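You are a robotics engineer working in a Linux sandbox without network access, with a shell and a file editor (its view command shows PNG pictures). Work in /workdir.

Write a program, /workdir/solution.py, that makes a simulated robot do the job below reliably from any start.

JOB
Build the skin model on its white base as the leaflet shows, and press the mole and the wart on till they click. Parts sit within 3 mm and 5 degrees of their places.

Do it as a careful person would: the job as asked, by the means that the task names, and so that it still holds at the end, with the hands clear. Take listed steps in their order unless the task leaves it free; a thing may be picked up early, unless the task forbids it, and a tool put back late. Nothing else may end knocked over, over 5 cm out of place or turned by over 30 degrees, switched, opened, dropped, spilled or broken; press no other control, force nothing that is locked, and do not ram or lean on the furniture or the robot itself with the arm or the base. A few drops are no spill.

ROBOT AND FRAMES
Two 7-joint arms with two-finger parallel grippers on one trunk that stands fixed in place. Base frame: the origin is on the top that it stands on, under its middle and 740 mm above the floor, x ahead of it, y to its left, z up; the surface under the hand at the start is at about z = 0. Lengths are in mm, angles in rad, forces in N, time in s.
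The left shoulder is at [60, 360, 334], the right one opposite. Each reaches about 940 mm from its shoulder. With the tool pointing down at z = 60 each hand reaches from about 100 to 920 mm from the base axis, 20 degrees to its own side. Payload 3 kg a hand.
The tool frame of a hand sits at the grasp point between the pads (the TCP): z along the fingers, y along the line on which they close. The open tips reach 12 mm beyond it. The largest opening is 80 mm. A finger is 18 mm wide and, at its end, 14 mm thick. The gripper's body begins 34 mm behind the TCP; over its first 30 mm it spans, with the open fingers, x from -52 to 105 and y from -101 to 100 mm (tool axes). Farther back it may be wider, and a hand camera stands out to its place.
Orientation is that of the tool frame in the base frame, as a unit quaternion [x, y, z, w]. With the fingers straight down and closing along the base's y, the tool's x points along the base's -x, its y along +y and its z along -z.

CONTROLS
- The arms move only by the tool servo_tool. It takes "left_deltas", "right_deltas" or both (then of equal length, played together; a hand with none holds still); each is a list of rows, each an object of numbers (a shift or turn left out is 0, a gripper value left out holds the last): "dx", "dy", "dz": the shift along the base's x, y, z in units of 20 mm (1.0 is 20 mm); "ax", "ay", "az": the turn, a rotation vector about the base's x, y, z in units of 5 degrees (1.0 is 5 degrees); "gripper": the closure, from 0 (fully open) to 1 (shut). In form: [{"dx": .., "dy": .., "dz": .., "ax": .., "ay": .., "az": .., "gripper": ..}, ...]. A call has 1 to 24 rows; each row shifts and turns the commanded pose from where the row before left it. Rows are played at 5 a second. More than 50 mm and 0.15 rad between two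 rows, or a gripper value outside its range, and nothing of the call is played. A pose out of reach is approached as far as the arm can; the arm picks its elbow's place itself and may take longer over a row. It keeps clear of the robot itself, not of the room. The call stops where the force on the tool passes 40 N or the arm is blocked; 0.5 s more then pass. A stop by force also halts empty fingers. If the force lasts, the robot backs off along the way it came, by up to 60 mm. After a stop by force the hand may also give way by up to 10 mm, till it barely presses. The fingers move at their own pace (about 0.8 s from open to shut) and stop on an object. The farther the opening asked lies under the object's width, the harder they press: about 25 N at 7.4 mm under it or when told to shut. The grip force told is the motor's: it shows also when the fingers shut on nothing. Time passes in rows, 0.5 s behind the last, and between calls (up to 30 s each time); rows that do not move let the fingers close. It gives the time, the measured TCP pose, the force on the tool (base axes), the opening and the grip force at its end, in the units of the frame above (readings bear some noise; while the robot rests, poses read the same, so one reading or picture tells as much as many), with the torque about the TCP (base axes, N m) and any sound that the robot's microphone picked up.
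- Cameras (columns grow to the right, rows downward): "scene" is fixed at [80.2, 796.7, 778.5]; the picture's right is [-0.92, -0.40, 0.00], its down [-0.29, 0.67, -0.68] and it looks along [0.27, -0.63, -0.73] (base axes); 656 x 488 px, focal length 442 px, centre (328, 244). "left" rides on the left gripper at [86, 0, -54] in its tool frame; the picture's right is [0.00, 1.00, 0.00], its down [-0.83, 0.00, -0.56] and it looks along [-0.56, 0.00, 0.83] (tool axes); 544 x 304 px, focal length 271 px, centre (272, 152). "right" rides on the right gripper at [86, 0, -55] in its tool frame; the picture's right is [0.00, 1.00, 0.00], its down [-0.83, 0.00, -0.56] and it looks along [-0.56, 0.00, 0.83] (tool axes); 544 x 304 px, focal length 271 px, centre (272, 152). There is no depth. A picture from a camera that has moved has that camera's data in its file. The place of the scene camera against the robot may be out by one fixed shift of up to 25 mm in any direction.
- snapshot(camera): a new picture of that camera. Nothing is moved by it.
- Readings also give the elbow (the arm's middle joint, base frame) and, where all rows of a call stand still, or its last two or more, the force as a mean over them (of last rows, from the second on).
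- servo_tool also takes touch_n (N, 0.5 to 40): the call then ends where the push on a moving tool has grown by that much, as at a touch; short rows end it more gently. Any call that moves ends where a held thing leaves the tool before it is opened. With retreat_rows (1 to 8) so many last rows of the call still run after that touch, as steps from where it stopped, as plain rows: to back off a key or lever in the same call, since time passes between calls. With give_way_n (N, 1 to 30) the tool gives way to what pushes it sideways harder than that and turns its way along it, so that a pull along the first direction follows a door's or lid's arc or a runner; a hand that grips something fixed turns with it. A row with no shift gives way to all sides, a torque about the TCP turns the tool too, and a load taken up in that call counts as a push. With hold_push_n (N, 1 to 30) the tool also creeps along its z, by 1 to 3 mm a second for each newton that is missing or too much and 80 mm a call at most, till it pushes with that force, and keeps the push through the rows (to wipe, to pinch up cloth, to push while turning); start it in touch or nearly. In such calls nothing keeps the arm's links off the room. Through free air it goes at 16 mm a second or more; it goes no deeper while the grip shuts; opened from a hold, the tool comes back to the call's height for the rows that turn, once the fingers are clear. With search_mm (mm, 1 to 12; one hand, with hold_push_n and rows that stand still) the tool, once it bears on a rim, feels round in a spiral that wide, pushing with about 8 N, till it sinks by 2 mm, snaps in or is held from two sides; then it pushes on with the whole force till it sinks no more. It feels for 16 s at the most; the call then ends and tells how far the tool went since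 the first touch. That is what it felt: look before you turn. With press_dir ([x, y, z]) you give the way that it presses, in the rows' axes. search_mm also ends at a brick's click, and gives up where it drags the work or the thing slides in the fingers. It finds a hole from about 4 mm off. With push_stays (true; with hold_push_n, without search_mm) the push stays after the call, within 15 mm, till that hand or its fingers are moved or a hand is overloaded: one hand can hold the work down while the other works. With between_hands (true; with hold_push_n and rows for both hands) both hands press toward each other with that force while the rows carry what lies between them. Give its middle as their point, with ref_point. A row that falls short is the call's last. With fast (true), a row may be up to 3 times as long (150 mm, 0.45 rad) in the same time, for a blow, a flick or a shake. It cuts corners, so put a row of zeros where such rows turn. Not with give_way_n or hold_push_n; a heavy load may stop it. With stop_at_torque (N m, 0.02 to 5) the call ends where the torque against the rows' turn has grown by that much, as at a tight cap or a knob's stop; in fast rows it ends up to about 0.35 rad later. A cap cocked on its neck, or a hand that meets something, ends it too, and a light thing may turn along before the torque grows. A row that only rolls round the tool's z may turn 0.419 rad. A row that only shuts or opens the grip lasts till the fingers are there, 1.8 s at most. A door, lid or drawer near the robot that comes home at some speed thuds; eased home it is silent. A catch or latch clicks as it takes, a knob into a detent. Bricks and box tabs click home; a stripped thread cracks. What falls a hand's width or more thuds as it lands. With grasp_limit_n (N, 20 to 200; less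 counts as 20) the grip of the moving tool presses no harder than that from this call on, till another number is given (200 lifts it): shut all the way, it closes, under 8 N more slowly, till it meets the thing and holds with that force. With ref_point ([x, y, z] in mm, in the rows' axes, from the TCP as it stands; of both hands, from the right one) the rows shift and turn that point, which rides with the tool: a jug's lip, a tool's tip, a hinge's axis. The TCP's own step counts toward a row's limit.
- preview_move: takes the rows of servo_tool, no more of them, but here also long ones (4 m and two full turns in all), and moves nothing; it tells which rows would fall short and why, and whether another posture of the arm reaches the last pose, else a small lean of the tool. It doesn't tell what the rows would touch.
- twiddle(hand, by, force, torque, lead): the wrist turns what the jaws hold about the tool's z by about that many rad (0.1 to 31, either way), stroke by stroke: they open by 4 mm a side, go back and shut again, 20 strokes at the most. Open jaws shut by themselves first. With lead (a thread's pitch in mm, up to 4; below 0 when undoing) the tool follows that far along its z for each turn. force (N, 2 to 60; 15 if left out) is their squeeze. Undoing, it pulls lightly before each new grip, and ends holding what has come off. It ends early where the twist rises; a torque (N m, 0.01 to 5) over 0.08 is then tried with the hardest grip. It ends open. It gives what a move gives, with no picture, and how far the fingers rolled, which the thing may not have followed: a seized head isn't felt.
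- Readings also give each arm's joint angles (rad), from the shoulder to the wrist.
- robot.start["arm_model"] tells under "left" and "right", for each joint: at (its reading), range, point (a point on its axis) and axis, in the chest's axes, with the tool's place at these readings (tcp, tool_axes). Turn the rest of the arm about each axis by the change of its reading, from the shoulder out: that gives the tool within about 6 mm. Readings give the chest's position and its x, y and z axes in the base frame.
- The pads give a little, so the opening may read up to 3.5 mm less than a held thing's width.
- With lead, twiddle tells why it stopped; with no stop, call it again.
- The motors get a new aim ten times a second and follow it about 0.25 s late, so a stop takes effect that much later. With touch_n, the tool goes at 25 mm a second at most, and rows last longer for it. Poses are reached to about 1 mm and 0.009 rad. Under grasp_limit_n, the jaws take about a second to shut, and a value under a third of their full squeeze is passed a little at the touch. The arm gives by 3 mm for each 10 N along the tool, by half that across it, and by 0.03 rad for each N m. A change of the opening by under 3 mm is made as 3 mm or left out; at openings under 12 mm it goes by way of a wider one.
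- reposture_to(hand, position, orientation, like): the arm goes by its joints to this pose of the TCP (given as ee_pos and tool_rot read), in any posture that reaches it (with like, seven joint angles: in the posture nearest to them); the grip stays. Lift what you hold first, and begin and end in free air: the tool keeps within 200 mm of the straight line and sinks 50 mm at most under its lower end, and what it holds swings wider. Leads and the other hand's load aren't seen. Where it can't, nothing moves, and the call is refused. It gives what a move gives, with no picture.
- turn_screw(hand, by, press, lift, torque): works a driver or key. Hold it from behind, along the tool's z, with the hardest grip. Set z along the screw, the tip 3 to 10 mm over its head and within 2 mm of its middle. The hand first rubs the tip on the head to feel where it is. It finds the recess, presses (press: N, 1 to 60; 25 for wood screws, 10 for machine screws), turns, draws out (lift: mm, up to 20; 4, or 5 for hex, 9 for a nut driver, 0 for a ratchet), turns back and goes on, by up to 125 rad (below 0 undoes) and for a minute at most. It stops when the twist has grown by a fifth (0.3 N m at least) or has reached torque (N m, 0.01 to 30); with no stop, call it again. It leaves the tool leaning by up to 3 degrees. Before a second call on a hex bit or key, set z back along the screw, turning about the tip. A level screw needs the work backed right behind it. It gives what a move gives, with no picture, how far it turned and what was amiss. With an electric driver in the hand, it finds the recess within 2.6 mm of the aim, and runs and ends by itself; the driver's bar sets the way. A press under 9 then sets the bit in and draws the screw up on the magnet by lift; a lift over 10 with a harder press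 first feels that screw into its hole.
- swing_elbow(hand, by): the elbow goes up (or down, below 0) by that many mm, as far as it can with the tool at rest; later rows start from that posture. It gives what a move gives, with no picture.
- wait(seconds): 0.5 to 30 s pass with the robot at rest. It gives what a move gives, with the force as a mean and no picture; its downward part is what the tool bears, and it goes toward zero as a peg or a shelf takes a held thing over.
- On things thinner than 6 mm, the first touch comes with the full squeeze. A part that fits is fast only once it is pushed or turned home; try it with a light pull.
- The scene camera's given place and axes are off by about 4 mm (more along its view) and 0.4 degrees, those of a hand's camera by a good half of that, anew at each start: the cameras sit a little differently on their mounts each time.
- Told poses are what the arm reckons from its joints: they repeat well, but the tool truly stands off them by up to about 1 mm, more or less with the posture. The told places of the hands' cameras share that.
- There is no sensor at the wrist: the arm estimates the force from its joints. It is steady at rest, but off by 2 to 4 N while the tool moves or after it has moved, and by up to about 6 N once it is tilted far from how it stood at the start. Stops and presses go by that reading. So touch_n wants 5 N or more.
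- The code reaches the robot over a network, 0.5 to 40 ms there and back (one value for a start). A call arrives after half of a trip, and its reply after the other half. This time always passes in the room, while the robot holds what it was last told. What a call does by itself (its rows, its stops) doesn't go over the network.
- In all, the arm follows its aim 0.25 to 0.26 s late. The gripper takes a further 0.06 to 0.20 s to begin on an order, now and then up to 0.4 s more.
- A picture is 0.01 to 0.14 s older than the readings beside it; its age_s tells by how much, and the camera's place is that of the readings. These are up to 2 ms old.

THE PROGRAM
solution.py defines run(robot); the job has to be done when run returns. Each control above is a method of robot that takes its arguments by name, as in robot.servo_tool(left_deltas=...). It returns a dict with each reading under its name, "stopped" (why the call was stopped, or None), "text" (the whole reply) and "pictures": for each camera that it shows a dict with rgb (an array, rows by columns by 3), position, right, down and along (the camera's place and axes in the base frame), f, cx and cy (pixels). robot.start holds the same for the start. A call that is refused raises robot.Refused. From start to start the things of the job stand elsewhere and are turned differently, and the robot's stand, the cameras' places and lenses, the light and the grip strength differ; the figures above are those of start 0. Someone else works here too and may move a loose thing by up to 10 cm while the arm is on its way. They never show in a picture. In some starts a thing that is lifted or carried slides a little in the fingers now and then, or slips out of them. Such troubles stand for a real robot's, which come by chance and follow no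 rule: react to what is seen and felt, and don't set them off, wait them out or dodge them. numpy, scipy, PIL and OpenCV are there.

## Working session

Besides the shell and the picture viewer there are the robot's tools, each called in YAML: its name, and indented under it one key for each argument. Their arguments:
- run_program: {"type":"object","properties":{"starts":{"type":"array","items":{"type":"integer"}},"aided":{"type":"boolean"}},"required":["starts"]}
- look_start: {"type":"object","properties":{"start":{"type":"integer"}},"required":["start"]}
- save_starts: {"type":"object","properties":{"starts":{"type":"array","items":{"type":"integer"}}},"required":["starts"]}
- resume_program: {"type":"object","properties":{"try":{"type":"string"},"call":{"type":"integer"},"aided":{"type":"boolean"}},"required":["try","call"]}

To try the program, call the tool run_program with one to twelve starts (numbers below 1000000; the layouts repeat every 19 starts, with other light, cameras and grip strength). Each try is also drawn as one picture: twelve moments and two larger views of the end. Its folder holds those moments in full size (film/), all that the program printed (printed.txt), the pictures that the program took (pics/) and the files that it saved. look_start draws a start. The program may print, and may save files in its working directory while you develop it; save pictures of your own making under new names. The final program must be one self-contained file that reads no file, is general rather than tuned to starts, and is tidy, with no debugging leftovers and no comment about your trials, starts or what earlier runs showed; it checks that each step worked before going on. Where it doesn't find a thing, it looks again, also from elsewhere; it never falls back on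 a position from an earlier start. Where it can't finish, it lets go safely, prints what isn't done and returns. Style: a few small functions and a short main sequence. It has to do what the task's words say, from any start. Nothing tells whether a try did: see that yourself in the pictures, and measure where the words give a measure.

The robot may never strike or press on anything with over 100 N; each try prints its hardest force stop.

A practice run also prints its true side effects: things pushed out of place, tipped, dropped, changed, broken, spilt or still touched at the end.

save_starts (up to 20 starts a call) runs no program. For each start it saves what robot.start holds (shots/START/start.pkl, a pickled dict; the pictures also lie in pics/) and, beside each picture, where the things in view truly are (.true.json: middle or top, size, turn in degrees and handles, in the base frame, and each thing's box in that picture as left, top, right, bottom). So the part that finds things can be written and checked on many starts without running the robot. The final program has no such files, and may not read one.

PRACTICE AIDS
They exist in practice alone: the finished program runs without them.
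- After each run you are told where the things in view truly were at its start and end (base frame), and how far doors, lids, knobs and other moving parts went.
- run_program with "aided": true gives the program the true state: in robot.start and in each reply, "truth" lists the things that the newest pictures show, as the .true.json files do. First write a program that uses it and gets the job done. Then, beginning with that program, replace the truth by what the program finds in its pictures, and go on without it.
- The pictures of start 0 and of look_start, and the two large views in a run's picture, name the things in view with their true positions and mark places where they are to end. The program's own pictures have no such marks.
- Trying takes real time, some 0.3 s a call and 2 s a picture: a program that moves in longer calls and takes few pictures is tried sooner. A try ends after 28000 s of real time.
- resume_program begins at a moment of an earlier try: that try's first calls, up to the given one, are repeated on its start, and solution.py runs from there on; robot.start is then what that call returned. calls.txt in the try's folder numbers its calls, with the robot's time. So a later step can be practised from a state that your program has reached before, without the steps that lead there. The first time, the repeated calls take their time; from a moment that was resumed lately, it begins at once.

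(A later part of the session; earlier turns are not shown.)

```bash
cd /workdir; wc -l src/*.py; cat dev/mk.sh; cat src/a_geo.py src/b_parts.py
```

```text
  115 src/a_geo.py
  137 src/b_parts.py
   93 src/c_arm.py
  226 src/d_move.py
  179 src/e_see.py
  105 src/f_plan.py
  125 src/g_find.py
  108 src/h_track.py
  163 src/i_job.py
 1251 total
#!/bin/bash
# usage: mk.sh extra files...
cd /workdir; cat src/[a-x]_*.py "$@" > solution.py; python -m py_compile solution.py && rm -rf __pycache__
"""Builds the skin model on its base: layers, vessels, blocks, hairs, mole and wart.

Lengths are in mm and angles in degrees, joint angles in rad. Poses are 4 x 4 matrices.
A part's frame has x to the right as seen from the label, y to the back and z up.
"""
from collections import namedtuple
from dataclasses import dataclass
from itertools import product

import cv2
import numpy as np
from numpy.linalg import inv, norm
from scipy.sparse.csgraph import dijkstra
from scipy.spatial.transform import Rotation

X, Y, Z = np.eye(3)
UPRIGHT, DOWN = np.eye(4), np.diag([-1.0, 1, -1, 1])


class Trouble(Exception):
    """A step did not go as it should."""


class Lost(Trouble):
    """A part is nowhere to be seen."""


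# ---------------------------------------------------------------- poses and shapes

def frame(at=(0, 0, 0), turn=(0, 0, 0)):
    pose = np.eye(4)
    pose[:3, :3] = cv2.Rodrigues(np.radians(np.array(turn, float)))[0]
    pose[:3, 3] = at
    return pose


def aimed(at, heading, tilt=0):
    """A tool pose that points down, leaning by tilt, with its camera on the side opposite the heading."""
    return frame(at, heading * Z) @ frame(turn=tilt * Y) @ DOWN


def raised(pose, by):
    return frame(by * Z) @ pose


def apply(pose, points):
    return points @ pose[..., :3, :3].swapaxes(-1, -2) + pose[..., None, :3, 3]


def change(start, end):
    """The shift and the rotation vector that lead from one pose to another."""
    turn = Rotation.from_matrix(end[:3, :3] @ start[:3, :3].T)
    return end[:3, 3] - start[:3, 3], turn.as_rotvec(degrees=True)


def unit(vectors):
    return vectors / np.maximum(norm(vectors, axis=-1, keepdims=True), 1e-9)


def grid(*axes):
    return np.array(list(product(*axes)), float)


def balls(radius, *axes):
    centres = grid(*axes)
    return np.c_[centres, np.full(len(centres), radius)]


def solid(low, high, pose=UPRIGHT):
    """A box, as the pose of its middle and its half size."""
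    low, high = np.array(low, float), np.array(high, float)
    return pose @ frame((low + high) / 2), (high - low) / 2


def line(*corners, faces=(Z, Z)):
    """Samples of an edge. Each holds a point, the edge's direction and the normals of the two faces that meet there."""
    corners, rows = np.array(corners, float), []
    for start, end in zip(corners, corners[1:]):
        count = min(60, 1 + int(norm(end - start) / 1.5))
        rows += [(start + (end - start) * (i + 0.5) / count, unit(end - start), *faces) for i in range(count)]
    return np.array(rows)


def moved(pose, edges):
    return edges @ pose[:3, :3].T + np.outer([1, 0, 0, 0], pose[:3, 3])


def box(at, half):
    """Samples of a box's edges and faces. Those of a face have no direction."""
    rows = []
    for a, b, c in (X, Y, Z), (Y, Z, X), (Z, X, Y):
        rows += [line((i * b + j * c - a) * half, (i * b + j * c + a) * half, faces=(i * b, j * c)) for i, j in grid((-1, 1), (-1, 1))]
        steps = [np.linspace(-0.7, 0.7, 2 + int(half @ axis / 10)) for axis in (b, c)]
        rows.append([((i * a + j * b + k * c) * half, 0 * a, i * a, i * a) for i, j, k in grid((-1, 1), *steps)])
    return moved(at, np.vstack(rows))


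def ring(at, radius, face=Z, wall=False):
    """The edge of a hole in a face, or with wall the edge of a round body."""
    spokes = np.array([frame(turn=angle * Z)[:3, 0] for angle in range(0, 360, 12)])
    return np.array([(at + radius * spoke, np.cross(Z, spoke), face, spoke if wall else face) for spoke in spokes])


def tube(*spine):
    """Samples of a round body through rows of x, z and radius."""
    spine, rows = np.array(spine, float), []
    for start, end in zip(spine, spine[1:]):
        run, rise, widening = end - start
        count, lean = 1 + int(norm(end - start) / 2), frame(turn=np.degrees(np.arctan2(run, rise)) * Y)
        for x, z, radius in start + np.outer(np.arange(count) + 0.5, end - start) / count:
            points, _, _, spokes = ring(0, radius, wall=True).swapaxes(0, 1)
            normals = unit(spokes * np.hypot(run, rise) - widening * Z)
            rows.append(moved(frame((x, 0, z)) @ lean, np.stack([points, 0 * points, normals, normals], 1)))
    ends = [ring(0, spine[0, 2], -Z, True), ring(0, spine[-1, 2], Z, True)]
    return np.vstack([*rows, moved(frame((spine[0, 0], 0, spine[0, 1])), ends[0]), moved(frame((spine[-1, 0], 0, spine[-1, 1])) @ lean, ends[1])])


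# ---------------------------------------------------------------- the things

Grip = namedtuple('Grip', 'pose width cost drop kind')  # drop: how far above its place the part is let go, as the fingers can't follow it
TILTS = (0, 12, -12, 24, -23, 35, -33, 45)
FACES = (0 * X, 90 * Y, -90 * Y, 90 * X, -90 * X, 180 * X)


@dataclass(eq=False)
class Thing:
    name: str
    colours: str
    solids: list  # boxes that bound it
    shape: np.ndarray
    marks: np.ndarray = None  # inner edges, which tell its front from its back
    grips: list = ()
    place: np.ndarray = None  # its pose on the base
    travel: float = 20  # from how far above its place it goes straight down
    lift: float = 25
    stances: tuple = (0 * Z,)  # the ways it can rest on the table, the best first; given as turns, kept as poses
    turning: list = ()  # grips by which it can be turned from one stance to another
    seats: tuple = ()  # the places for it on the parts rest
    axis: np.ndarray = None  # it looks the same at any turn about this
    relief: np.ndarray = None  # points of another colour that stand out from its front
    clicks: bool = False  # it has to be pressed on till it clicks
    pose: np.ndarray = None  # where it stands; None while it is held or missing
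    near: np.ndarray = None  # the point where it was last known to be
    goal: np.ndarray = None  # the pose on the model to which it was last carried
    upset: bool = False  # it has fallen, so it may lie anyhow

    def __post_init__(self):
        self.hull = np.vstack([apply(at, grid(*[np.linspace(-h, h, 2 + min(9, int(h // 9))) for h in half])) for at, half in self.solids])
        points = np.vstack([self.hull, self.shape[:, 0]])
        self.stances = [raised(frame(turn=turn), -apply(frame(turn=turn), points)[:, 2].min()) for turn in self.stances]


def grips(points, headings, width, cost=0, tilts=TILTS, drop=0):
    return [(aimed(at, heading, tilt), width, cost + abs(tilt) / 15 + rank / 4, drop)
            for rank, at in enumerate(points) for heading in headings for tilt in tilts]


def edge_grips(low, high, turns):
    """Grips that slant over the edges of a box: over both top edges that lie along y, after each of these turns."""
    centre, holds = np.add(low, high) / 2, []
    for turn in (frame(centre, turn) for turn in turns):
        size = np.abs(np.subtract(high, low) @ turn[:3, :3])
        x, _, z = size / 2 - np.minimum(size - 18, np.maximum(8, size / 2 - 20))
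        for side, flip, tilt in grid((1, -1), (0, 180), (0, 15, 27, 33, 38, 45, 52, 57, 63, 75, 90)):
            at = side * x * min(1, tilt / 27), 0, z * min(1, (90 - tilt) / 27)
            holds.append((turn @ aimed(at, 0, side * tilt) @ frame(turn=flip * Z), size[1], 2 + abs(tilt - 45) / 30, 0))
    return holds


def alike(holds, turns=((UPRIGHT, 0),)):
    """The grips, repeated by each of the part's symmetries. Grips of one kind hold it alike."""
    return [Grip(turn @ pose, width, cost + extra, drop, pose.tobytes()) for pose, width, cost, drop in holds for turn, extra in turns]


def hole(at, radius, height):
    return np.vstack([ring((*at, height), radius), ring((*at, 0), radius, -Z)])


def layer(name, colour, level, height, features, xs, zs):
    body = solid((-80, -25, 0), (80, 25, height))
    marks = np.vstack([hole((x, 10), 3.5, height) for x in (-68, 68)] + features)
    holds = [hold for x in xs for hold in grips([(x, 0, z) for z in zs], (0, 180), 50, (x / 20) ** 2)]
    return Thing(name, colour, [body], box(*body), marks, alike(holds), frame((0, 8, level)), 123 - level, stances=FACES,
                 turning=alike(edge_grips((-80, -25, 0), (80, 25, height), (0 * X, 180 * X, 90 * X, -90 * X))))


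def vessel(name, colour, x):
    holds = grips([(0, 0, 7), (0, 0, 10)], [0], 50, tilts=[0], drop=7)
    holds += grips([(0, y, 9) for y in (0, 10, -10, 19, -19)], [90], 14, 3, drop=8)
    turns = [(frame(turn=flip * Z) @ frame(turn=roll * Y), abs(roll) / 15) for flip in (0, 180) for roll in TILTS]
    edges = moved(frame(turn=90 * X), tube((0, -25, 7), (0, 25, 7)))
    return Thing(name, colour, [solid((-6, -25, -6), (6, 25, 6))], edges, None, alike(holds, turns), frame((x, 8, 48)), 19,
                 seats=[frame((-66, 0, 20)), frame((-21, 0, 20))], axis=Y)


def block(name, colour, x, relief, marks=None):
    holds = grips([(0, 0, 35), (0, 0, 38)], (90, -90), 28.6, drop=13) + grips([(0, 0, 24)], (90, -90), 28.6, 1, drop=13)
    holds += grips([(0, -1.5, 22)], (0, 180), 19.5, 2, drop=13)
    body, turns = solid((-14.3, -8.25, 0), (14.3, 8.25, 34)), (0 * X, 180 * X, 90 * Z, 180 * unit(X + Y), 90 * X, -90 * X)
    return Thing(name, colour, [body, solid((-8, -11.5, 3), (8, -8, 33))], box(*body), marks, alike(holds), frame((x, -3.85, 58)), 41,
                 stances=FACES, turning=alike(edge_grips((-14.3, -11.5, 0), (14.3, 8.25, 34), turns)), relief=np.insert(relief, 1, -10.2, 1))


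def hair(name, x):
    solids = [solid((-3.5, -3.2, 0), (4.5, 3.2, 70)), solid((-2, -3.2, 70), (10, 3.2, 84)), solid((4, -3, 84), (16.5, 3, 96))]
    edges = tube((0, 0, 1.8), (0, 3, 3.2), (0, 56, 3.2), (0.8, 64, 3.1), (2.8, 72, 3), (6.2, 80, 2.8), (11, 88, 2.5), (16, 94.5, 2.2))
    holds = grips([(4, 0, 77), (1, 0, 71), (0, 0, 66)], (0, 180), 7) + grips([(0, 0, 48)], range(0, 360, 20), 32, 1, (45, 55), drop=10)
    for side, flip, tilt, z in grid((1, -1), (0, 180), (0, 12, 24, 35), (38, 46, 54)):
        holds.append((frame(z * Z, 90 * side * X) @ aimed((0, 0, 10.4 + tilt / 7 - tilt ** 2 / 700), 90 * side, tilt) @ frame(turn=flip * Z), 7, 4 + tilt / 20, 10))
    return Thing(name, 'brown black', solids, edges, None, alike(holds), frame((x, -3.85, 65)), 48, lift=48,
                 stances=(90 * X, -90 * X), seats=[frame((32, 0, 8)), frame((76, 0, 8))])


def cap(name, colour, x):
    dome = [(0, 9.5 + 6.8 * np.sin(angle), 10.8 * np.cos(angle)) for angle in np.linspace(0, 1.4, 7)]
    holds = grips([(0, 0, 14), (0, 0, 17), (0, 0, 20)], [0], 22) + grips([(4, 0, 18)], [0], 22, 1, [55])
    turns = [(frame(turn=yaw * Z), 0) for yaw in range(0, 360, 15)]
    return Thing(name, colour, [solid((-9, -9, 0), (9, 9, 16))], tube((0, 0, 10.8), *dome)[:-30], ring(0, 3.3, -Z), alike(holds, turns),
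                 frame((x, 18, 107)), 17, stances=(0 * Y, 90 * Y, 180 * Y), axis=Z, clicks=True,
                 turning=alike(edge_grips((-11, -11, 0), (11, 11, 16), (0 * Y, 180 * Y)), turns))


def the_storeys():
    """The parts in the leaflet's order, storey by storey."""
    grooves = [line((x, -25, 30), (x, 25, 30)) for x in (-27.5, -12.5, 12.5, 27.5)]
    pockets = [line((x - 14.9, -20.6, 44), (x - 14.9, -3.1, 44), (x + 14.9, -3.1, 44), (x + 14.9, -20.6, 44)) for x in (-40, 0, 40)]
    pores = [hole((-40, -12), 4.3, 14), hole((40, -12), 4.3, 14), ring((0, -12, 14), 2)]
    follicle = np.vstack([grid((-6.5, 0, 6.5), (23, 26, 29)), grid((-2, 2), (6, 9, 12))]), ring(34 * Z, 4)
    gland = np.vstack([grid([0], (28, 30, 32)), grid((-4.5, 0, 4.5), (7, 9, 11, 13))])
    return [[layer('fat', 'yellow', 18, 30, grooves, (0, 8, -8, 20, -20, 36, -36, 60, -60), (26, 30))],
            [vessel('artery', 'red', -20), vessel('vein', 'blue', 20)],
            [layer('dermis', 'pink', 48, 44, pockets, (20, -20, 62, -62), (34, 42))],
            [block('left follicle', 'purple', -40, *follicle), block('gland', 'teal', 0, gland), block('right follicle', 'purple', 40, *follicle)],
            [layer('skin', 'orange beige', 92, 14, pores, (0, 20, -20, 40, -40, 60, -60), (14.5, 17.5, 20))],
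            [hair('left hair', -40), hair('right hair', 40), cap('mole', 'brown', -68), cap('wart', 'beige', 68)]]


def the_fixtures():
    posts = [solid((x - 3, 15, 18), (x + 3, 21, 115)) for x in (-68, 68)]
    rods = np.vstack([moved(frame((x, 18, 0)), tube((0, 20, 3), (0, 110, 3))[:-60]) for x in (-68, 68)])
    label = line((-50, -40.8, 18), (50, -40.8, 18), (50, -29.3, 18), (-50, -29.3, 18), (-50, -40.8, 18))
    tray, stand = solid((-85, -30, 0), (85, 30, 4)), solid((15, -12, 4), (85, 12, 32))
    cradles = [solid((-85, y - 3, 4), (-2, y + 3, 20)) for y in (-19, 19)]
    slope = frame((0, -96, 0), 63 * X)
    sheet = box(*solid((-210, 0, -2), (210, 297, 0), slope))
    return [Thing('leaflet', 'white', [solid((-215, -5, -8), (215, 300, 5), slope), solid((-215, -20, 0), (215, 100, 150))],
                  sheet[(sheet[:, 0, 2] < 130)]),
            Thing('tub', 'teal', [solid((-45, -45, 0), (45, 45, 142))], tube((0, 122, 41), (0, 140, 41)), axis=Z),
            Thing('base', 'white', [solid((-105, -50, 0), (105, 50, 18))] + posts,
                  box(*solid((-104.6, -49.6, 0.4), (104.6, 49.6, 17.6))), np.vstack([rods, label])),
            Thing('rest', 'white', [tray, stand] + cradles, box(*tray), box(*stand)),
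            Thing('wall', None, [solid((x, -1500, z), (1000, 1500, 1500)) for x, z in ((780, 0), (680, 510), (590, 600))], sheet[:0], pose=UPRIGHT)]
```

```bash
cd /workdir; cat src/c_arm.py src/d_move.py
```

```text
# ---------------------------------------------------------------- the arms

PALM = np.vstack([balls(12, (-10, 0, 10), np.linspace(-91, 91, 13), [-46]), balls(25, [0], np.linspace(-80, 80, 7), [-75]),
                  balls(12, (-40, -28), (-8, 8), (-56, -72)), balls(7, [44], [0], [-90]), balls(7, [56], [0], [-86]),
                  balls(7, [68], [0], [-79]), balls(20, [93], [0], [-68]), balls(50, [0], [0], (-135, -170, -205, -245))])
MAST = np.vstack([balls(50, [0], [0], (20, 55)), balls(17, (30, 47, 64), (-10, 10), [88]),
                  [(10 - 0.13 * z, 0, z, 32) for z in range(100, 900, 25)]])
STAND = np.vstack([balls(99, [0], [0], range(20, 150, 25)), balls(84, [0], [0], range(180, 340, 30)), balls(85, [-80], (-45, 45), [10])])


def hand_balls(gap):
    y = gap / 2 + 7
    return np.vstack([PALM, balls(7, (-3, 3), (-y, y), (5, -3, -11)), balls(11, [0], (-y - 5, y + 5), (-20, -30))])


def placed(poses, spheres):
    spheres = np.broadcast_to(spheres, (len(poses), *spheres.shape[-2:]))
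    return np.concatenate([apply(poses, spheres[..., :3]), spheres[..., 3:]], 2)


def gaps_between(first, second):
    """The least gap between two sets of balls, for each of a batch of postures."""
    a, b = first[..., :3], second[..., :3]
    square = (a * a).sum(-1)[..., :, None] + (b * b).sum(-1)[..., None, :] - 2 * a @ b.swapaxes(-1, -2)
    return (np.sqrt(np.maximum(square, 0)) - first[..., :, None, 3] - second[..., None, :, 3]).min((-1, -2))


def gaps_to(thing, pose, spheres):
    """The least gap between a thing at this pose and a set of balls, for each of a batch."""
    outside = np.array([np.maximum(np.abs(apply(inv(pose @ at), spheres[..., :3])) - half, 0) for at, half in thing.solids])
    return (np.sqrt(np.einsum('snki,snki->snk', outside, outside)) - spheres[..., 3]).min((0, 2))


class Chain:
    """The kinematics of one arm, for batches of postures."""

    def __init__(self, start, side):
        model, chest = start['arm_model'][side], np.array(start['chest position'])
        self.zero, (self.low, self.high) = np.array(model['at']), np.array(model['range']).T + [[0.06], [-0.06]]
        self.high[5] = 2.2  # beyond this the hand folds onto the forearm
        self.points, self.axes = model['point'] + chest, np.array(model['axis'])
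        self.tool = frame(model['tcp'] + chest, Rotation.from_matrix(np.array(model['tool_axes']).T).as_rotvec(degrees=True))
        self.skews = np.cross(np.eye(3), self.axes[:, None] / norm(self.axes, axis=1)[:, None, None])
        self.stand, self.outward = STAND + [*self.points[0, :2], 0, 0], np.sign(self.points[0, 1])

    def forward(self, q):
        """The tool poses, and a point and the direction of each joint's axis."""
        pose = np.tile(np.eye(4), (len(q), 1, 1))
        points, axes = np.zeros((2, len(q), 7, 3))
        for i, (skew, angle) in enumerate(zip(self.skews, (q - self.zero).T[..., None, None])):
            turn = pose[:, :3, :3]
            points[:, i], axes[:, i] = turn @ self.points[i] + pose[:, :3, 3], turn @ self.axes[i]
            pose[:, :3, :3] = turn @ (np.eye(3) + np.sin(angle) * skew + (1 - np.cos(angle)) * skew @ skew)
            pose[:, :3, 3] = points[:, i] - pose[:, :3, :3] @ self.points[i]
        return pose @ self.tool, points, axes

    def inverse(self, targets, q, rounds=25):
        """The postures near q that bring the tool to the targets, and whether they do."""
        for _ in range(rounds):
            tool, points, axes = self.forward(q)
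            error = np.c_[(targets - tool)[:, :3, 3] / 300, np.cross(tool[:, :3, :3], targets[:, :3, :3], axis=1).sum(2) / 2]
            rates = np.concatenate([np.cross(axes, tool[:, None, :3, 3] - points) / 300, axes], 2)
            for _ in range(2):  # the second time without the joints that push against their ends
                step = (rates @ np.linalg.solve(rates.swapaxes(1, 2) @ rates + 1e-3 * np.eye(6), error[..., None]))[..., 0]
                rates[(q >= self.high) & (step > 0) | (q <= self.low) & (step < 0)] = 0
            q = np.clip(q + step / np.maximum(1, np.abs(step).max(1, keepdims=True) / 0.4), self.low, self.high)
        return q, (norm(error, axis=1) < 0.003) & (np.einsum('nij,nij->n', tool[:, :3, :3], targets[:, :3, :3]) > 2.9)

    def seeds(self, targets, swings):
        """Rough postures for the targets, with the elbow swung sideways."""
        x, y = (targets[:, :2, 3] - self.points[0, :2]).T
        q = np.tile([0, 0.3, 0, 2.3, 0, 0.6, 0], (len(targets), 1))
        q[:, 0], q[:, 2] = np.arctan2(y, x) * self.axes[0, 2] - swings, swings
        tool, _, axes = self.forward(q)
        roll = np.arctan2((np.cross(tool[:, :3, 1], targets[:, :3, 1]) * axes[:, 6]).sum(1), (tool * targets)[:, :3, 1].sum(1))
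        middle = (self.low[6] + self.high[6]) / 2
        q[:, 6] = (roll - middle + np.pi) % (2 * np.pi) - np.pi + middle
        return np.clip(q, self.low, self.high)

    def body(self, q, hand):
        """Balls round the shoulder, the upper arm with the forearm, and the wrist with the hand."""
        tool, points, axes = self.forward(q)

        def along(start, way, steps, radius):
            centres = start[:, None] + way[:, None] * np.array(steps)[:, None]
            return np.concatenate([centres, np.full((*centres.shape[:2], 1), radius)], 2)
        shoulder, upper, elbow, wrist = points[:, 1:5].swapaxes(0, 1)
        inward = -self.outward * axes[:, 5]
        links = [along(shoulder, upper - shoulder, (0.4, 0.7, 1), 66), along(elbow, axes[:, 3], (-50, 0, 50), 66),
                 along(elbow, wrist - elbow, (0.2, 0.4, 0.6), 72), along(wrist + 80 * inward, elbow - wrist, (0.12, 0.24, 0.36), 50)]
        return (along(shoulder, axes[:, 1], (-74, -25, 25, 74), 55), np.concatenate(links, 1),
                np.concatenate([along(wrist, inward, (0, 38, 76), 55), placed(tool, hand)], 1))

class Arm(Chain):
    """One arm: plans ways that keep clear of all that is known, and moves along them."""

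    SWINGS = (0, 0.7, -0.7, 1.3, -1.3)
    parked = np.array([0.3, -0.7, 0, 1.6, 0, 1, 0])  # folded over its own shoulder, whose narrow side faces the table

    def __init__(self, cell, side):
        super().__init__(cell.robot.start, side)
        self.cell, self.side = cell, side
        self.load = self.hold = None  # the thing in the fingers, and its pose in the tool frame
        self.first_hold = self.first_seen = None  # that pose when it was taken: as reckoned, and as the camera showed it
        self.way_back = None  # to where the load was taken from
        self.base = None  # the pose of the model's base, as this arm measures it
        self.lens = inv(self.pose) @ camera_pose(cell.now['pictures'][side])
        self.mount = UPRIGHT  # how the camera sits off its told pose
        self.setbacks = []  # tool poses at which a step went wrong

    def reading(self, name):
        return np.array(self.cell.now[f'{self.side}_{name}'])

    @property
    def joints(self):
        return self.reading('joint angles')

    @property
    def pose(self):
        return frame(self.reading('ee_pos'), Rotation.from_quat(self.reading('tool_rot')).as_rotvec(degrees=True))

    @property
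    def other(self):
        return next(arm for arm in self.cell.arms if arm is not self)

    def outline(self):
        hand = hand_balls(self.reading('finger_gap'))
        if self.load:
            hand = np.vstack([hand, np.pad(apply(self.hold, self.load.hull), ((0, 0), (0, 1)))])
        return hand

    def room(self, q, hand, other_q, elsewhere={}, floor=0):
        """The clearance of each posture, with the other arm at other_q."""
        shoulder, links, wrist = self.body(q, hand)
        fixed = np.concatenate(self.other.body(other_q[None], hand_balls(80)[::6]), 1)[0] + [0, 0, 0, 25]
        moving = np.concatenate([links, wrist], 1)
        return np.min([gaps_between(wrist, self.stand), gaps_between(wrist, shoulder) - 22, gaps_between(moving, np.vstack([self.other.stand, fixed])),
                       self.cell.room(moving, elsewhere), (wrist[..., 2] - wrist[..., 3]).min(1) - max(floor, self.cell.floor)], 0)

    def reach(self, lane, hands, elsewhere={}, need=1.5):
        """For each way through the poses of lane, the best posture at its last pose and its cost; inf where none is clear."""
        count = len(lane[0])
        which, hands = np.arange(count), np.broadcast_to(hands, (count, *hands.shape[-2:]))
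        for poses in lane:
            which = which[self.cell.room(placed(poses[which], hands[which]), elsewhere) > need]
        swings = np.r_[self.SWINGS, np.full(self.cell.effort, np.nan)]
        q, which = np.tile(swings, len(which)), np.repeat(which, len(swings))
        q, cost = self.seeds(lane[0][which], q), np.zeros(len(which))
        q = np.where(np.isnan(q[:, :1]), self.cell.random.uniform(self.low, self.high, q.shape), q)
        for poses in lane:
            q, good = self.inverse(poses[which], q, 20 + self.cell.effort if poses is lane[0] else 6)
            q, which, cost = q[good], which[good], cost[good]
            room = self.room(q, hands[which], self.other.parked, elsewhere)
            strain = np.maximum(0, 0.25 - np.minimum(q - self.low, self.high - q)).sum(1)
            cost = np.maximum(cost, 6 / np.clip(room, 1.5, 30) + 5 * strain + 0.5 * np.abs(q[:, 2]) + 0.3 * np.abs(q[:, 4]))
            q, which, cost = q[room > need], which[room > need], cost[room > need]
        cost = cost + 0.1 * np.abs(q - self.joints).sum(1)
        for setback in self.setbacks:
            cost += 3 * (norm((lane[-1][which] - setback) / [1, 1, 1, 200], axis=(1, 2)) < 0.8)
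        best, costs, order = np.zeros((count, 7)), np.full(count, np.inf), np.argsort(-cost)
        best[which[order]], costs[which[order]] = q[order], cost[order]
        return best, costs

    def route(self, goal, tries=4):
        """Postures from here to the goal, with a clear straight line in joint space from each to the next."""
        hand, ends = self.outline(), np.array([self.joints, goal])
        slack = self.room(ends, hand, self.other.joints, floor=30) - 2

        def clear(q):
            return self.room(q, hand, self.other.joints, floor=30) > np.minimum(20, (slack + 80 * norm(q[:, None] - ends, axis=2)).min(1))
        line = np.linspace(*ends, 5)
        lifted = [self.inverse(raised(self.forward(line)[0], by), line, 8)[0] for by in (50, 120, 220)]
        scatter = np.clip(self.cell.random.normal(np.repeat(lifted[1], 10, 0), 0.45), self.low, self.high)
        nodes = np.vstack([*lifted, scatter])
        nodes = np.vstack([ends, nodes[clear(nodes)]])
        lengths, checked = norm((nodes[:, None] - nodes) * [3, 3, 2, 2, 1, 1, 0.5], axis=2) + 0.3, set()
        for _ in range(300):
            before, path = dijkstra(lengths, indices=1, return_predecessors=True)[1], [0]
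            while path[-1] not in (1, -9999):
                path.append(before[path[-1]])
            if path[-1] != 1:
                break
            for a, b in zip(path, path[1:]):
                steps = 2 + int(norm((nodes[a] - nodes[b]) * [3, 3, 2, 2, 1, 1, 0.5]) / 0.07)
                if (a, b) not in checked and not clear(np.linspace(nodes[a], nodes[b], steps)).all():
                    lengths[a, b] = lengths[b, a] = 0
                    break
                checked.add((a, b))
            else:
                return nodes[path]
        if not tries:
            raise Trouble(f'no clear way for the {self.side} arm')
        return self.route(goal, tries - 1)

    def travel(self, goal):
        if goal is not self.parked:
            self.other.park()
        way = self.route(goal)
        for start, end in zip(way, way[1:]):
            stops = np.linspace(start, end, 2 + int(np.abs(end - start)[:6].max() / 0.7))
            for here, there in zip(stops, stops[1:]):
                self.swing(here, there)

    def swing(self, start, end):
        """Goes by the joints, or along the same tool poses where the robot refuses that."""
        poses = self.forward(np.linspace(start, end, 24))[0]
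        try:
            self.check(self.cell.call('reposture_to', hand=self.side, position=poses[-1, :3, 3].tolist(), like=end.tolist(),
                                      orientation=Rotation.from_matrix(poses[-1, :3, :3]).as_quat().tolist()))
        except self.cell.robot.Refused:
            for pose in poses[[5, 11, 17, 23]]:
                self.go(pose, 25)

    def check(self, reply):
        if reply['stopped']:
            raise Trouble(f"the {self.side} arm stopped: {reply['stopped']}")

    def servo(self, rows, **options):
        return self.cell.call('servo_tool', **{f'{self.side}_deltas': rows}, **options)

    def shift(self, by, turn=(0, 0, 0), pace=12, **options):
        """Moves in a straight line, by pace mm a row. Returns the last reply."""
        count = 1 + int(max(norm(by) / pace, norm(turn) / 4))
        row = dict(zip(('dx', 'dy', 'dz', 'ax', 'ay', 'az'), (np.r_[np.divide(by, 20), np.divide(turn, 5)] / count).tolist()))
        for done in range(0, count, 24):
            reply = self.servo([row] * min(24, count - done), **options)
            if reply['stopped']:
                break
        return reply

    def go(self, target, pace=12):
        self.check(self.shift(*change(self.pose, target), pace))
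        if norm(change(self.pose, target)[0]) > 6:
            raise Trouble(f'the {self.side} arm falls short')

    def settle(self, target):
        """Goes to the target as closely as the joints allow."""
        self.go(target)
        for _ in range(2):
            shift, turn = change(self.pose, target)
            if norm(shift[:2]) > 0.5 or norm(turn) > 0.4:
                self.check(self.shift(shift, turn))

    def sink(self, height, pace, touch=13):
        """Feels its way straight down to a height; tells whether nothing was in the way."""
        for _ in range(6):
            before = self.pose[2, 3]
            if before < height + 0.8 or not self.shift((height - before) * Z, pace=pace, touch_n=touch)['stopped']:
                return True
            if self.pose[2, 3] > before - 0.5:
                break
        return False

    def rise(self, height):
        if height > self.pose[2, 3] + 1:
            self.check(self.shift((height - self.pose[2, 3]) * Z, pace=4))

    def leave(self, height):
        """Goes straight up to a height and then back along the fingers."""
        self.rise(height)
        self.check(self.shift(-55 * self.pose[:3, 2]))

    def fingers(self, gap):
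        self.servo([{'gripper': float(np.clip(1 - gap / 80, 0, 1))}, {}])

    def look(self):
        return View(self, self.cell.call('snapshot', camera=self.side)['pictures'][self.side])

    def park(self):
        if np.abs(self.parked - self.joints).max() > 0.15:
            self.travel(self.parked)


class Cell:
    """The robot, its latest readings and all that is known of the table."""

    def __init__(self, robot):
        self.robot, self.now = robot, dict(robot.start)
        self.arms = [Arm(self, 'left'), Arm(self, 'right')]
        self.storeys = the_storeys()
        self.parts = sum(self.storeys, [])
        for part in self.parts:
            part.grips, part.turning = ([grip for grip in grips if gaps_to(part, inv(grip.pose), hand_balls(grip.width + 7)[None]) > 1.5]
                                        for grips in (part.grips, part.turning))
        self.things = {thing.name: thing for thing in self.parts + the_fixtures()}
        self.floor = 0  # the hands stay above this height while the table is not known
        self.effort = 0  # how many random postures are tried beside the usual ones
        self.clicked = False
        self.random = np.random.default_rng(0)

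    def room(self, spheres, elsewhere={}):
        """How far each batch of balls is from the table and all on it. elsewhere gives other poses for things, or None."""
        gaps = [(spheres[..., 2] - spheres[..., 3]).min(1), gaps_between(spheres, MAST)]
        for thing in self.things.values():
            pose = elsewhere.get(thing, thing.pose)
            gaps += [] if pose is None else [gaps_to(thing, pose, spheres)]
        return np.min(gaps, 0)

    def boxes(self, but=None):
        return [(thing.pose @ at, half) for thing in self.things.values() if thing.pose is not None and thing is not but for at, half in thing.solids]

    def call(self, control, **arguments):
        reply = getattr(self.robot, control)(**arguments)
        self.now.update(reply)
        heard = str(reply.get('heard'))
        self.clicked = 'pop' not in heard and (self.clicked or 'snap' in heard or 'click' in heard)
        return reply


def lane(poses, rise, drops=0):
    """The tool poses on the way out from grips: straight up, then back along the fingers."""
    low, top = poses + np.multiply.outer(drops, frame(Z) - UPRIGHT), raised(poses, rise)
    return [low, (low + top) / 2, top, top @ frame(-55 * Z)]
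```

```bash
cd /workdir; cat src/e_see.py src/f_plan.py
```

```text
# ---------------------------------------------------------------- seeing

# log(red / green), log(blue / green) and log brightness, each less the table's
COLOURS = [('table', 0, 0, -0.1), ('white', 0.17, -0.15, 0.1), ('beige', 0.23, -0.28, 0.1), ('black', 0.13, -0.1, -1.1),
           ('brown', 0.32, -0.16, -0.9), ('brown', 0.52, -0.36, -1.2), ('yellow', 0.36, -0.95, -0.1), ('yellow', 0.3, -0.62, 0.05),
           ('orange', 0.52, -0.52, -0.2), ('pink', 0.56, -0.06, 0), ('pink', 0.68, -0.1, -0.7), ('purple', 0.42, 0.26, -0.35),
           ('teal', -0.5, -0.09, -0.4), ('red', 1.15, -0.16, -0.6), ('blue', -0.07, 0.4, -0.5)]
# how far a pose may be off: along x, y and z, and about them
ON_TABLE, SEATED, ANYHOW, SLIDING = (40, 40, 0, 0, 0, 30), (10, 10, 0.5, 0.5, 0.5, 10), (20, 20, 10, 8, 8, 20), (0.1, 0.3, 0.5, 0, 0.3, 0)


def name_colours(image):
    """The name of each pixel's colour. The coolest of the widespread colours is the table's."""
    red, green, blue = np.log(cv2.GaussianBlur(image, (0, 0), 0.7) + 3).transpose(2, 0, 1)
    tints = np.dstack([red - green, blue - green, (red + green + blue) / 3])
    table = np.median(tints[np.abs(red - blue - np.percentile(red - blue, 12)) < 0.02], 0)
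    for _ in range(2):
        table = np.median(tints[norm((tints - table)[..., :2], axis=2) < 0.08], 0)
    known = np.float32([colour[1:] for colour in COLOURS]) * (1, 1, 0.2)
    return np.array([colour[0] for colour in COLOURS])[((known ** 2).sum(1) - 2 * ((tints - table) * (1, 1, 0.2)) @ known.T).argmin(2)]


def hidden(eye, points, boxes):
    """Which points lie behind one of the boxes, seen from the eye."""
    poses, halves = inv([at for at, _ in boxes]), np.array([half - (0.6, 0.6, 1.8) for _, half in boxes])[:, None]
    start = apply(poses, eye[None])
    ends = (np.array([-halves, halves]) - start) / (apply(poses, points) - start + 1e-9)
    return (np.maximum(ends.min(0).max(2), 0) < np.minimum(ends.max(0).min(2), 1)).any(0)


class View:
    """A picture from a hand's camera."""

    def __init__(self, arm, picture):
        self.arm, self.told = arm, camera_pose(picture)
        self.focal, self.centre = picture['f'], np.array([picture['cx'], picture['cy']]) - 0.5
        self.image = cv2.GaussianBlur(np.float32(picture['rgb']), (0, 0), 0.7)
        self.colours, self.masks = name_colours(self.image), {}
        half, tools = arm.reading('finger_gap') / 2, (arm.pose, arm.pose @ frame(turn=180 * Z))
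        self.fingers = [solid((-12, half + inner, top), (12, half + outer, tip), tool)
                        for inner, outer, top, tip in ((-0.6, 17, -14, 14), (5, 34, -50, -2)) for tool in tools]

    @property
    def pose(self):
        return self.told @ self.arm.mount

    def mask(self, colours):
        if colours not in self.masks:
            self.masks[colours] = cv2.GaussianBlur(np.float32(np.isin(self.colours, colours.split())), (0, 0), 0.7)
        return self.masks[colours]

    def pixels(self, points):
        local = apply(inv(self.pose), points)
        return self.centre + self.focal * local[..., :2] / np.maximum(local[..., 2:], 1)

    def at_height(self, pixel, height):
        ray = self.pose[:3, :3] @ np.r_[pixel - self.centre, self.focal]
        return self.pose[:3, 3] + np.multiply.outer(height - self.pose[2, 3], ray) / min(ray[2], -1)

    def shows(self, points, thing=None):
        """Which points are in the picture, with no finger and no other thing before them."""
        shown = (np.abs(self.pixels(points) - self.centre) < self.centre - 3).all(1)
        shown[shown] = ~hidden(self.pose[:3, 3], points[shown], self.fingers + self.arm.cell.boxes(but=thing))
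        return shown

    def outline(self, thing, pose, edges, rim_only=False):
        """The edge samples that should show: their points, and steps of one pixel that lead outward across them."""
        points, along, *faces = moved(pose, edges).swapaxes(0, 1)
        sight = unit(self.pose[:3, 3] - points)
        least, most = np.sort((faces * sight).sum(2), 0)
        smooth, across = ~along.any(1), np.cross(along, sight)
        sharp = (norm(across, axis=1) > 0.3) & ((least * most < 0) | (least > 0.15) & (not rim_only))
        across = np.where(smooth[:, None], faces[0], unit(across) * np.copysign(1, (across * sum(faces)).sum(1, keepdims=True)))
        keep = sharp | smooth & (np.abs(least) < 0.1) & (np.abs(edges[:, 2]).max(1) < 1)
        keep[keep] = self.shows(points[keep], thing)
        points, across = points[keep], across[keep]
        return points, across / norm(self.pixels(points + across) - self.pixels(points), axis=1, keepdims=True)

    def profiles(self, image, points, steps, offsets):
        """The image's values along the steps, at these offsets from the points."""
        pixels = np.float32(self.pixels(points[:, None] + steps[:, None] * np.array(offsets)[:, None]))
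        values = cv2.remap(image, pixels, None, cv2.INTER_LINEAR, borderMode=cv2.BORDER_REPLICATE) if len(points) else pixels[..., 0]
        return np.atleast_3d(values)

    def measure(self, points, steps, reach, colours=None):
        """By how many steps each edge lies off, and how clear it is. With colours, the edge is where those end."""
        offsets = np.arange(-reach - 1, reach + 1.1, 0.5)
        values = self.profiles(self.mask(colours) if colours else self.image, points, steps, offsets)
        drop, offsets = values[:, :-4] - values[:, 4:], offsets[2:-2]
        strength = np.maximum(drop[..., 0], 0) * 2 if colours else norm(drop, axis=2) / 25
        best = (strength * np.exp(-(offsets / reach) ** 2)).argmax(1)
        peak = strength ** 4 * (np.abs(offsets - offsets[best, None]) < 1.6) + 1e-12
        return peak @ offsets / peak.sum(1), np.minimum(strength[np.arange(len(best)), best], 1)


def camera_pose(picture):
    turn = Rotation.from_matrix(np.transpose([picture['right'], picture['down'], picture['along']]))
    return frame(picture['position'], turn.as_rotvec(degrees=True))


def middle(thing, pose):
    return apply(pose, thing.shape[:, 0]).mean(0)


def rates(axes, points, steps):
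    """By how many steps the points move as the axes shift by a mm or turn by a degree."""
    arms, steps = apply(inv(axes), points), steps @ axes[:3, :3] / (steps ** 2).sum(1, keepdims=True)
    return np.c_[steps, np.radians(np.cross(arms, steps))]


def fit(views, thing, pose, reaches, by_colour=False, freedom=ON_TABLE, axes=None, mount=(0,) * 6):
    """Moves a pose, along and about the axes, till the thing's edges lie on the pictures'. With mount, the camera's seat moves too."""
    axes, scale, total = frame(middle(thing, pose)) if axes is None else axes, np.r_[freedom, mount], np.zeros(12)
    edges = thing.shape if by_colour or thing.marks is None else np.vstack([thing.shape, thing.marks])
    for reach in reaches:
        rows = []
        for view in views:
            points, steps = view.outline(thing, pose, edges, by_colour)
            offsets, clear = view.measure(points, steps, reach, by_colour and thing.colours)
            rows.append(np.c_[rates(axes, points, steps), -rates(view.pose, points, steps), offsets, clear ** 2 * 100 / (len(points) + 50)])
        rows, step = np.vstack(rows), np.zeros(12)
        slopes, offsets = rows[:, :12] * scale, rows[:, 12]
        for tolerance in np.array([1, 0.5, 0.25, 0.15]) * reach:
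            weighted = slopes.T * rows[:, 13] / (1 + ((offsets - slopes @ step) / tolerance) ** 2)
            step = np.linalg.solve(weighted @ slopes + np.eye(12), weighted @ offsets - total)
        total += step
        shift, turn, camera_shift, camera_turn = (step * scale).reshape(4, 3)
        pose = axes @ frame(shift, turn) @ inv(axes) @ pose
        views[0].arm.mount = views[0].arm.mount @ frame(camera_shift, camera_turn)
    return pose


def filling(view, thing, pose, colours):
    """How much each point of the thing's near side has one of these colours, and the share of that side that is in sight."""
    points, along, normals, _ = moved(pose, thing.shape).swapaxes(0, 1)
    points = points[~along.any(1) & ((unit(view.pose[:3, 3] - points) * normals).sum(1) > 0.4)]
    shown = view.shows(points, thing)
    return view.profiles(view.mask(colours), points[shown], 0 * points[shown], [0]).ravel(), shown.sum() / max(1, len(shown))


def likeness(views, thing, pose):
    """The share of the thing's outline at which its colour ends, less where little has that colour within; and how much of it the views show."""
    rims = []
    for view in views:
        points, steps = view.outline(thing, pose, thing.shape, True)
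        own, table = (view.profiles(view.mask(colours), points, steps, (-2.5, -1, 1.5, 3))[..., 0] for colours in (thing.colours, 'table'))
        rims.append((own[:, :2].max(1) - own[:, 2:].min(1) > 0.4) | (table[:, 2:].max(1) - table[:, :2].min(1) > 0.6))
    fills, seen = zip(*(filling(view, thing, pose, thing.colours) for view in views))
    rims, fills = np.concatenate(rims), np.concatenate(fills)
    return (rims.mean() * min(1, fills.mean() / 0.6), sum(seen)) if len(rims) and len(fills) else (0, 0)


def sharpness(view, thing, pose):
    """The share of the thing's outline that lies on an edge in the picture."""
    offsets, clear = view.measure(*view.outline(thing, pose, thing.shape, True), 2)
    return np.minimum(2 * clear, np.abs(offsets) < 1.3).sum() / max(1, len(clear))


def marked(view, thing, pose):
    """How much speaks for the thing's marks and its relief being where this pose puts them."""
    evidence = 0 if thing.marks is None else (view.measure(*view.outline(thing, pose, thing.marks), 1.5)[1] - 0.6).sum()
    if thing.relief is not None:
        points = apply(pose, thing.relief)
        points = points[view.shows(points, thing) & ~hidden(view.pose[:3, 3], points, [(pose @ thing.solids[0][0], thing.solids[0][1])])]
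        evidence += 2 * (0.5 - view.profiles(view.mask(thing.colours + ' table'), points, 0 * points, [0])).sum()
    return evidence


def refine(views, thing, pose, freedom, axes=None):
    return fit(views, thing, fit(views, thing, pose, (12, 6, 3), True, freedom, axes), (3, 2, 1.5), False, freedom, axes)


def shown_at(views, thing, pose):
    """Whether the views have this pose in sight, and each one that has shows the thing's outline there, with no table within."""
    verdicts = [table.mean() < 0.15 and max(likeness([view], thing, pose)[0], sharpness(view, thing, pose)) > 0.4
                for view in views for table, seen in [filling(view, thing, pose, 'table')] if seen > 0.2]
    return min(verdicts, default=False)


# ---------------------------------------------------------------- choosing arms and grips

Option = namedtuple('Option', 'cost grip posture')  # the posture is that from which the hand goes in
Way = namedtuple('Way', 'cost arm grip spread start target end drop final')  # start and end are the postures over the two ends
TO_LEAVE = 8  # by how much the fingers open beyond the part's width to let it go; to take it, by the way's spread


def headroom(cell, part, pose):
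    """How far the part has to go straight up to come free from this pose."""
    x, y, _ = np.abs(apply(inv(cell.things['base'].pose), middle(part, pose)[None])[0])
    return part.travel + max(0, (part.place - pose)[2, 3]) if x < 105 and y < 50 else part.lift


def options(arm, part, grips, pose, rise, spread, drops=0):
    """For each kind of grip, the best one that the arm can reach on the part at this pose; the cheapest kinds first."""
    tools, hands = pose @ np.array([grip.pose for grip in grips]), np.array([hand_balls(grip.width + spread) for grip in grips])
    postures, costs = arm.reach(lane(tools, rise, drops), hands, {part: pose})
    costs, best = costs + [grip.cost / 2 for grip in grips], {}
    for i in np.argsort(costs)[:np.isfinite(costs).sum()]:
        best.setdefault(grips[i].kind, Option(costs[i], grips[i], postures[i]))
    return best


def free_spots(cell, part, stance):
    """Poses in which the part could have this stance on the table, clear of everything."""
    stance = frame(-middle(part, stance) * (1, 1, 0)) @ stance
    spots = np.array([frame((x, y, 0), yaw * Z) for x, y, yaw in grid(range(250, 551, 50), range(-450, 451, 50), range(0, 360, 45))])
    outline = np.c_[apply(stance, part.hull)[::3, :2], np.full((len(part.hull[::3]), 2), (45, 40))]
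    spots = spots[cell.room(placed(spots, outline), {part: None}) > 1]
    return spots[np.argsort(norm(spots[:, :2, 3] - (part.pose[:2, 3] + (400, 0)) / 2, axis=1) + cell.random.uniform(0, 300, len(spots)))[:100]] @ stance


def free_holes(cell, part):
    """Poses in which a hair could stand: turned any way, in its follicle or on the rest."""
    base, rest = cell.things['base'].pose, cell.things['rest'].pose
    seats = [base @ part.place] + [rest @ seat for seat in part.seats if rest is not None]
    free = [seat for seat in seats if cell.room(placed(seat[None], balls(1, [0], [0], [50])), {part: None}) > 0]
    return np.array([seat @ frame(turn=yaw * Z) for seat in free for yaw in range(0, 360, 15)])


def clear_of_table(pose, grips):
    """The grips in which the hand stays above the table with the part at this pose, the cheapest first."""
    hands = placed(pose @ np.reshape([grip.pose for grip in grips], (-1, 4, 4)), hand_balls(40))
    return sorted((grip for grip, hand in zip(grips, hands) if (hand[:, 2] - hand[:, 3]).min() > 1), key=lambda grip: grip.cost)


def stages(cell, part):
    """Sets of poses in which the part could be set down on its way, the best first. With each, the grips that lead on to a better one."""
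    sets = [free_holes(cell, part)] if part.stances[0][2, 2] < 0.5 else []
    sets += [free_spots(cell, part, stance) for stance in part.stances if stance[2, 2] > part.pose[2, 2] - 0.5]
    better = []
    for spots in filter(len, sets):
        yield spots, clear_of_table(spots[0], better)
        better = better + clear_of_table(spots[0], part.grips + part.turning)


def stage_costs(arm, part, spots, choices, spread, in_holes=False):
    """For each spot, the best of the first few options: its cost, the option and its posture."""
    choices = list(choices)[:600 // len(spots)]
    tools = (spots[:, None] @ np.array([choice.grip.pose for choice in choices])).reshape(-1, 4, 4)
    hands = np.tile([hand_balls(choice.grip.width + spread) for choice in choices], (len(spots), 1, 1))
    postures, costs = arm.reach(lane(tools, part.lift, [choice.grip.drop * in_holes for choice in choices] * len(spots)), hands, {part: None})
    costs = costs.reshape(len(spots), -1) + [choice.cost for choice in choices]
    best = costs.argmin(1)
    return costs.min(1), [choices[i] for i in best], postures.reshape(len(spots), -1, 7)[np.arange(len(spots)), best]


def relays(part, ups, onwards, spread, spots):
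    """Ways to set the part down at one of the spots, such that an arm can take it on from there by one of its onward options."""
    grips = {grip.kind: grip for grip in clear_of_table(spots[0], part.grips + part.turning)[::-1]}
    downs = {arm: [up._replace(grip=grips[kind]) for kind, up in ups[arm].items() if kind in grips] for arm in ups}
    if any(downs.values()) and any(onwards.values()):
        onward = np.min([stage_costs(arm, part, spots, choices, 18)[0] for arm, choices in onwards.items() if choices], 0)
        in_holes = not on_table(part, spots[0])
        for arm in (arm for arm in downs if downs[arm]):
            costs, best, postures = stage_costs(arm, part, raised(spots, 1), downs[arm], TO_LEAVE, in_holes)
            i = np.argmin(costs + onward)
            up, down = ups[arm][best[i].grip.kind], best[i].grip
            yield Way(costs[i] + onward[i], arm, up.grip, spread, up.posture, spots[i] @ down.pose @ inv(up.grip.pose), postures[i], down.drop * in_holes, False)


def ways(cell, part, spread):
    grips, drops = part.grips + part.turning * part.upset, [grip.drop for grip in part.grips]
    ups = {arm: options(arm, part, grips, part.pose, headroom(cell, part, part.pose), spread) for arm in cell.arms}
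    homes = {arm: options(arm, part, part.grips, arm.base @ part.place, part.travel, TO_LEAVE, drops) for arm in cell.arms}
    found = [Way(up.cost + home.cost, arm, up.grip, spread, up.posture, arm.base @ part.place @ home.grip.pose @ inv(up.grip.pose), home.posture, up.grip.drop, True)
             for arm in cell.arms for kind, up in ups[arm].items() if (home := homes[arm].get(kind))]
    for spots, turning in [] if any(way.cost < 9 for way in found) else stages(cell, part):
        onwards = {arm: [Option(0, grip, None) for grip in turning] or homes[arm].values() for arm in cell.arms}
        found += [way for way in relays(part, ups, onwards, spread, spots) if way.cost < np.inf]
        if found:
            break
    return found


def choose(cell, part):
    """The best way to bring the part to its place, or at least nearer to it."""
    for cell.effort, spread in (0, 18), (25, 18), (25, 7):
        found = ways(cell, part, spread)
        cell.effort = 0
        if found:
            return min(found, key=lambda way: way.cost)
    raise Trouble(f'no way to bring the {part.name} to its place')
```

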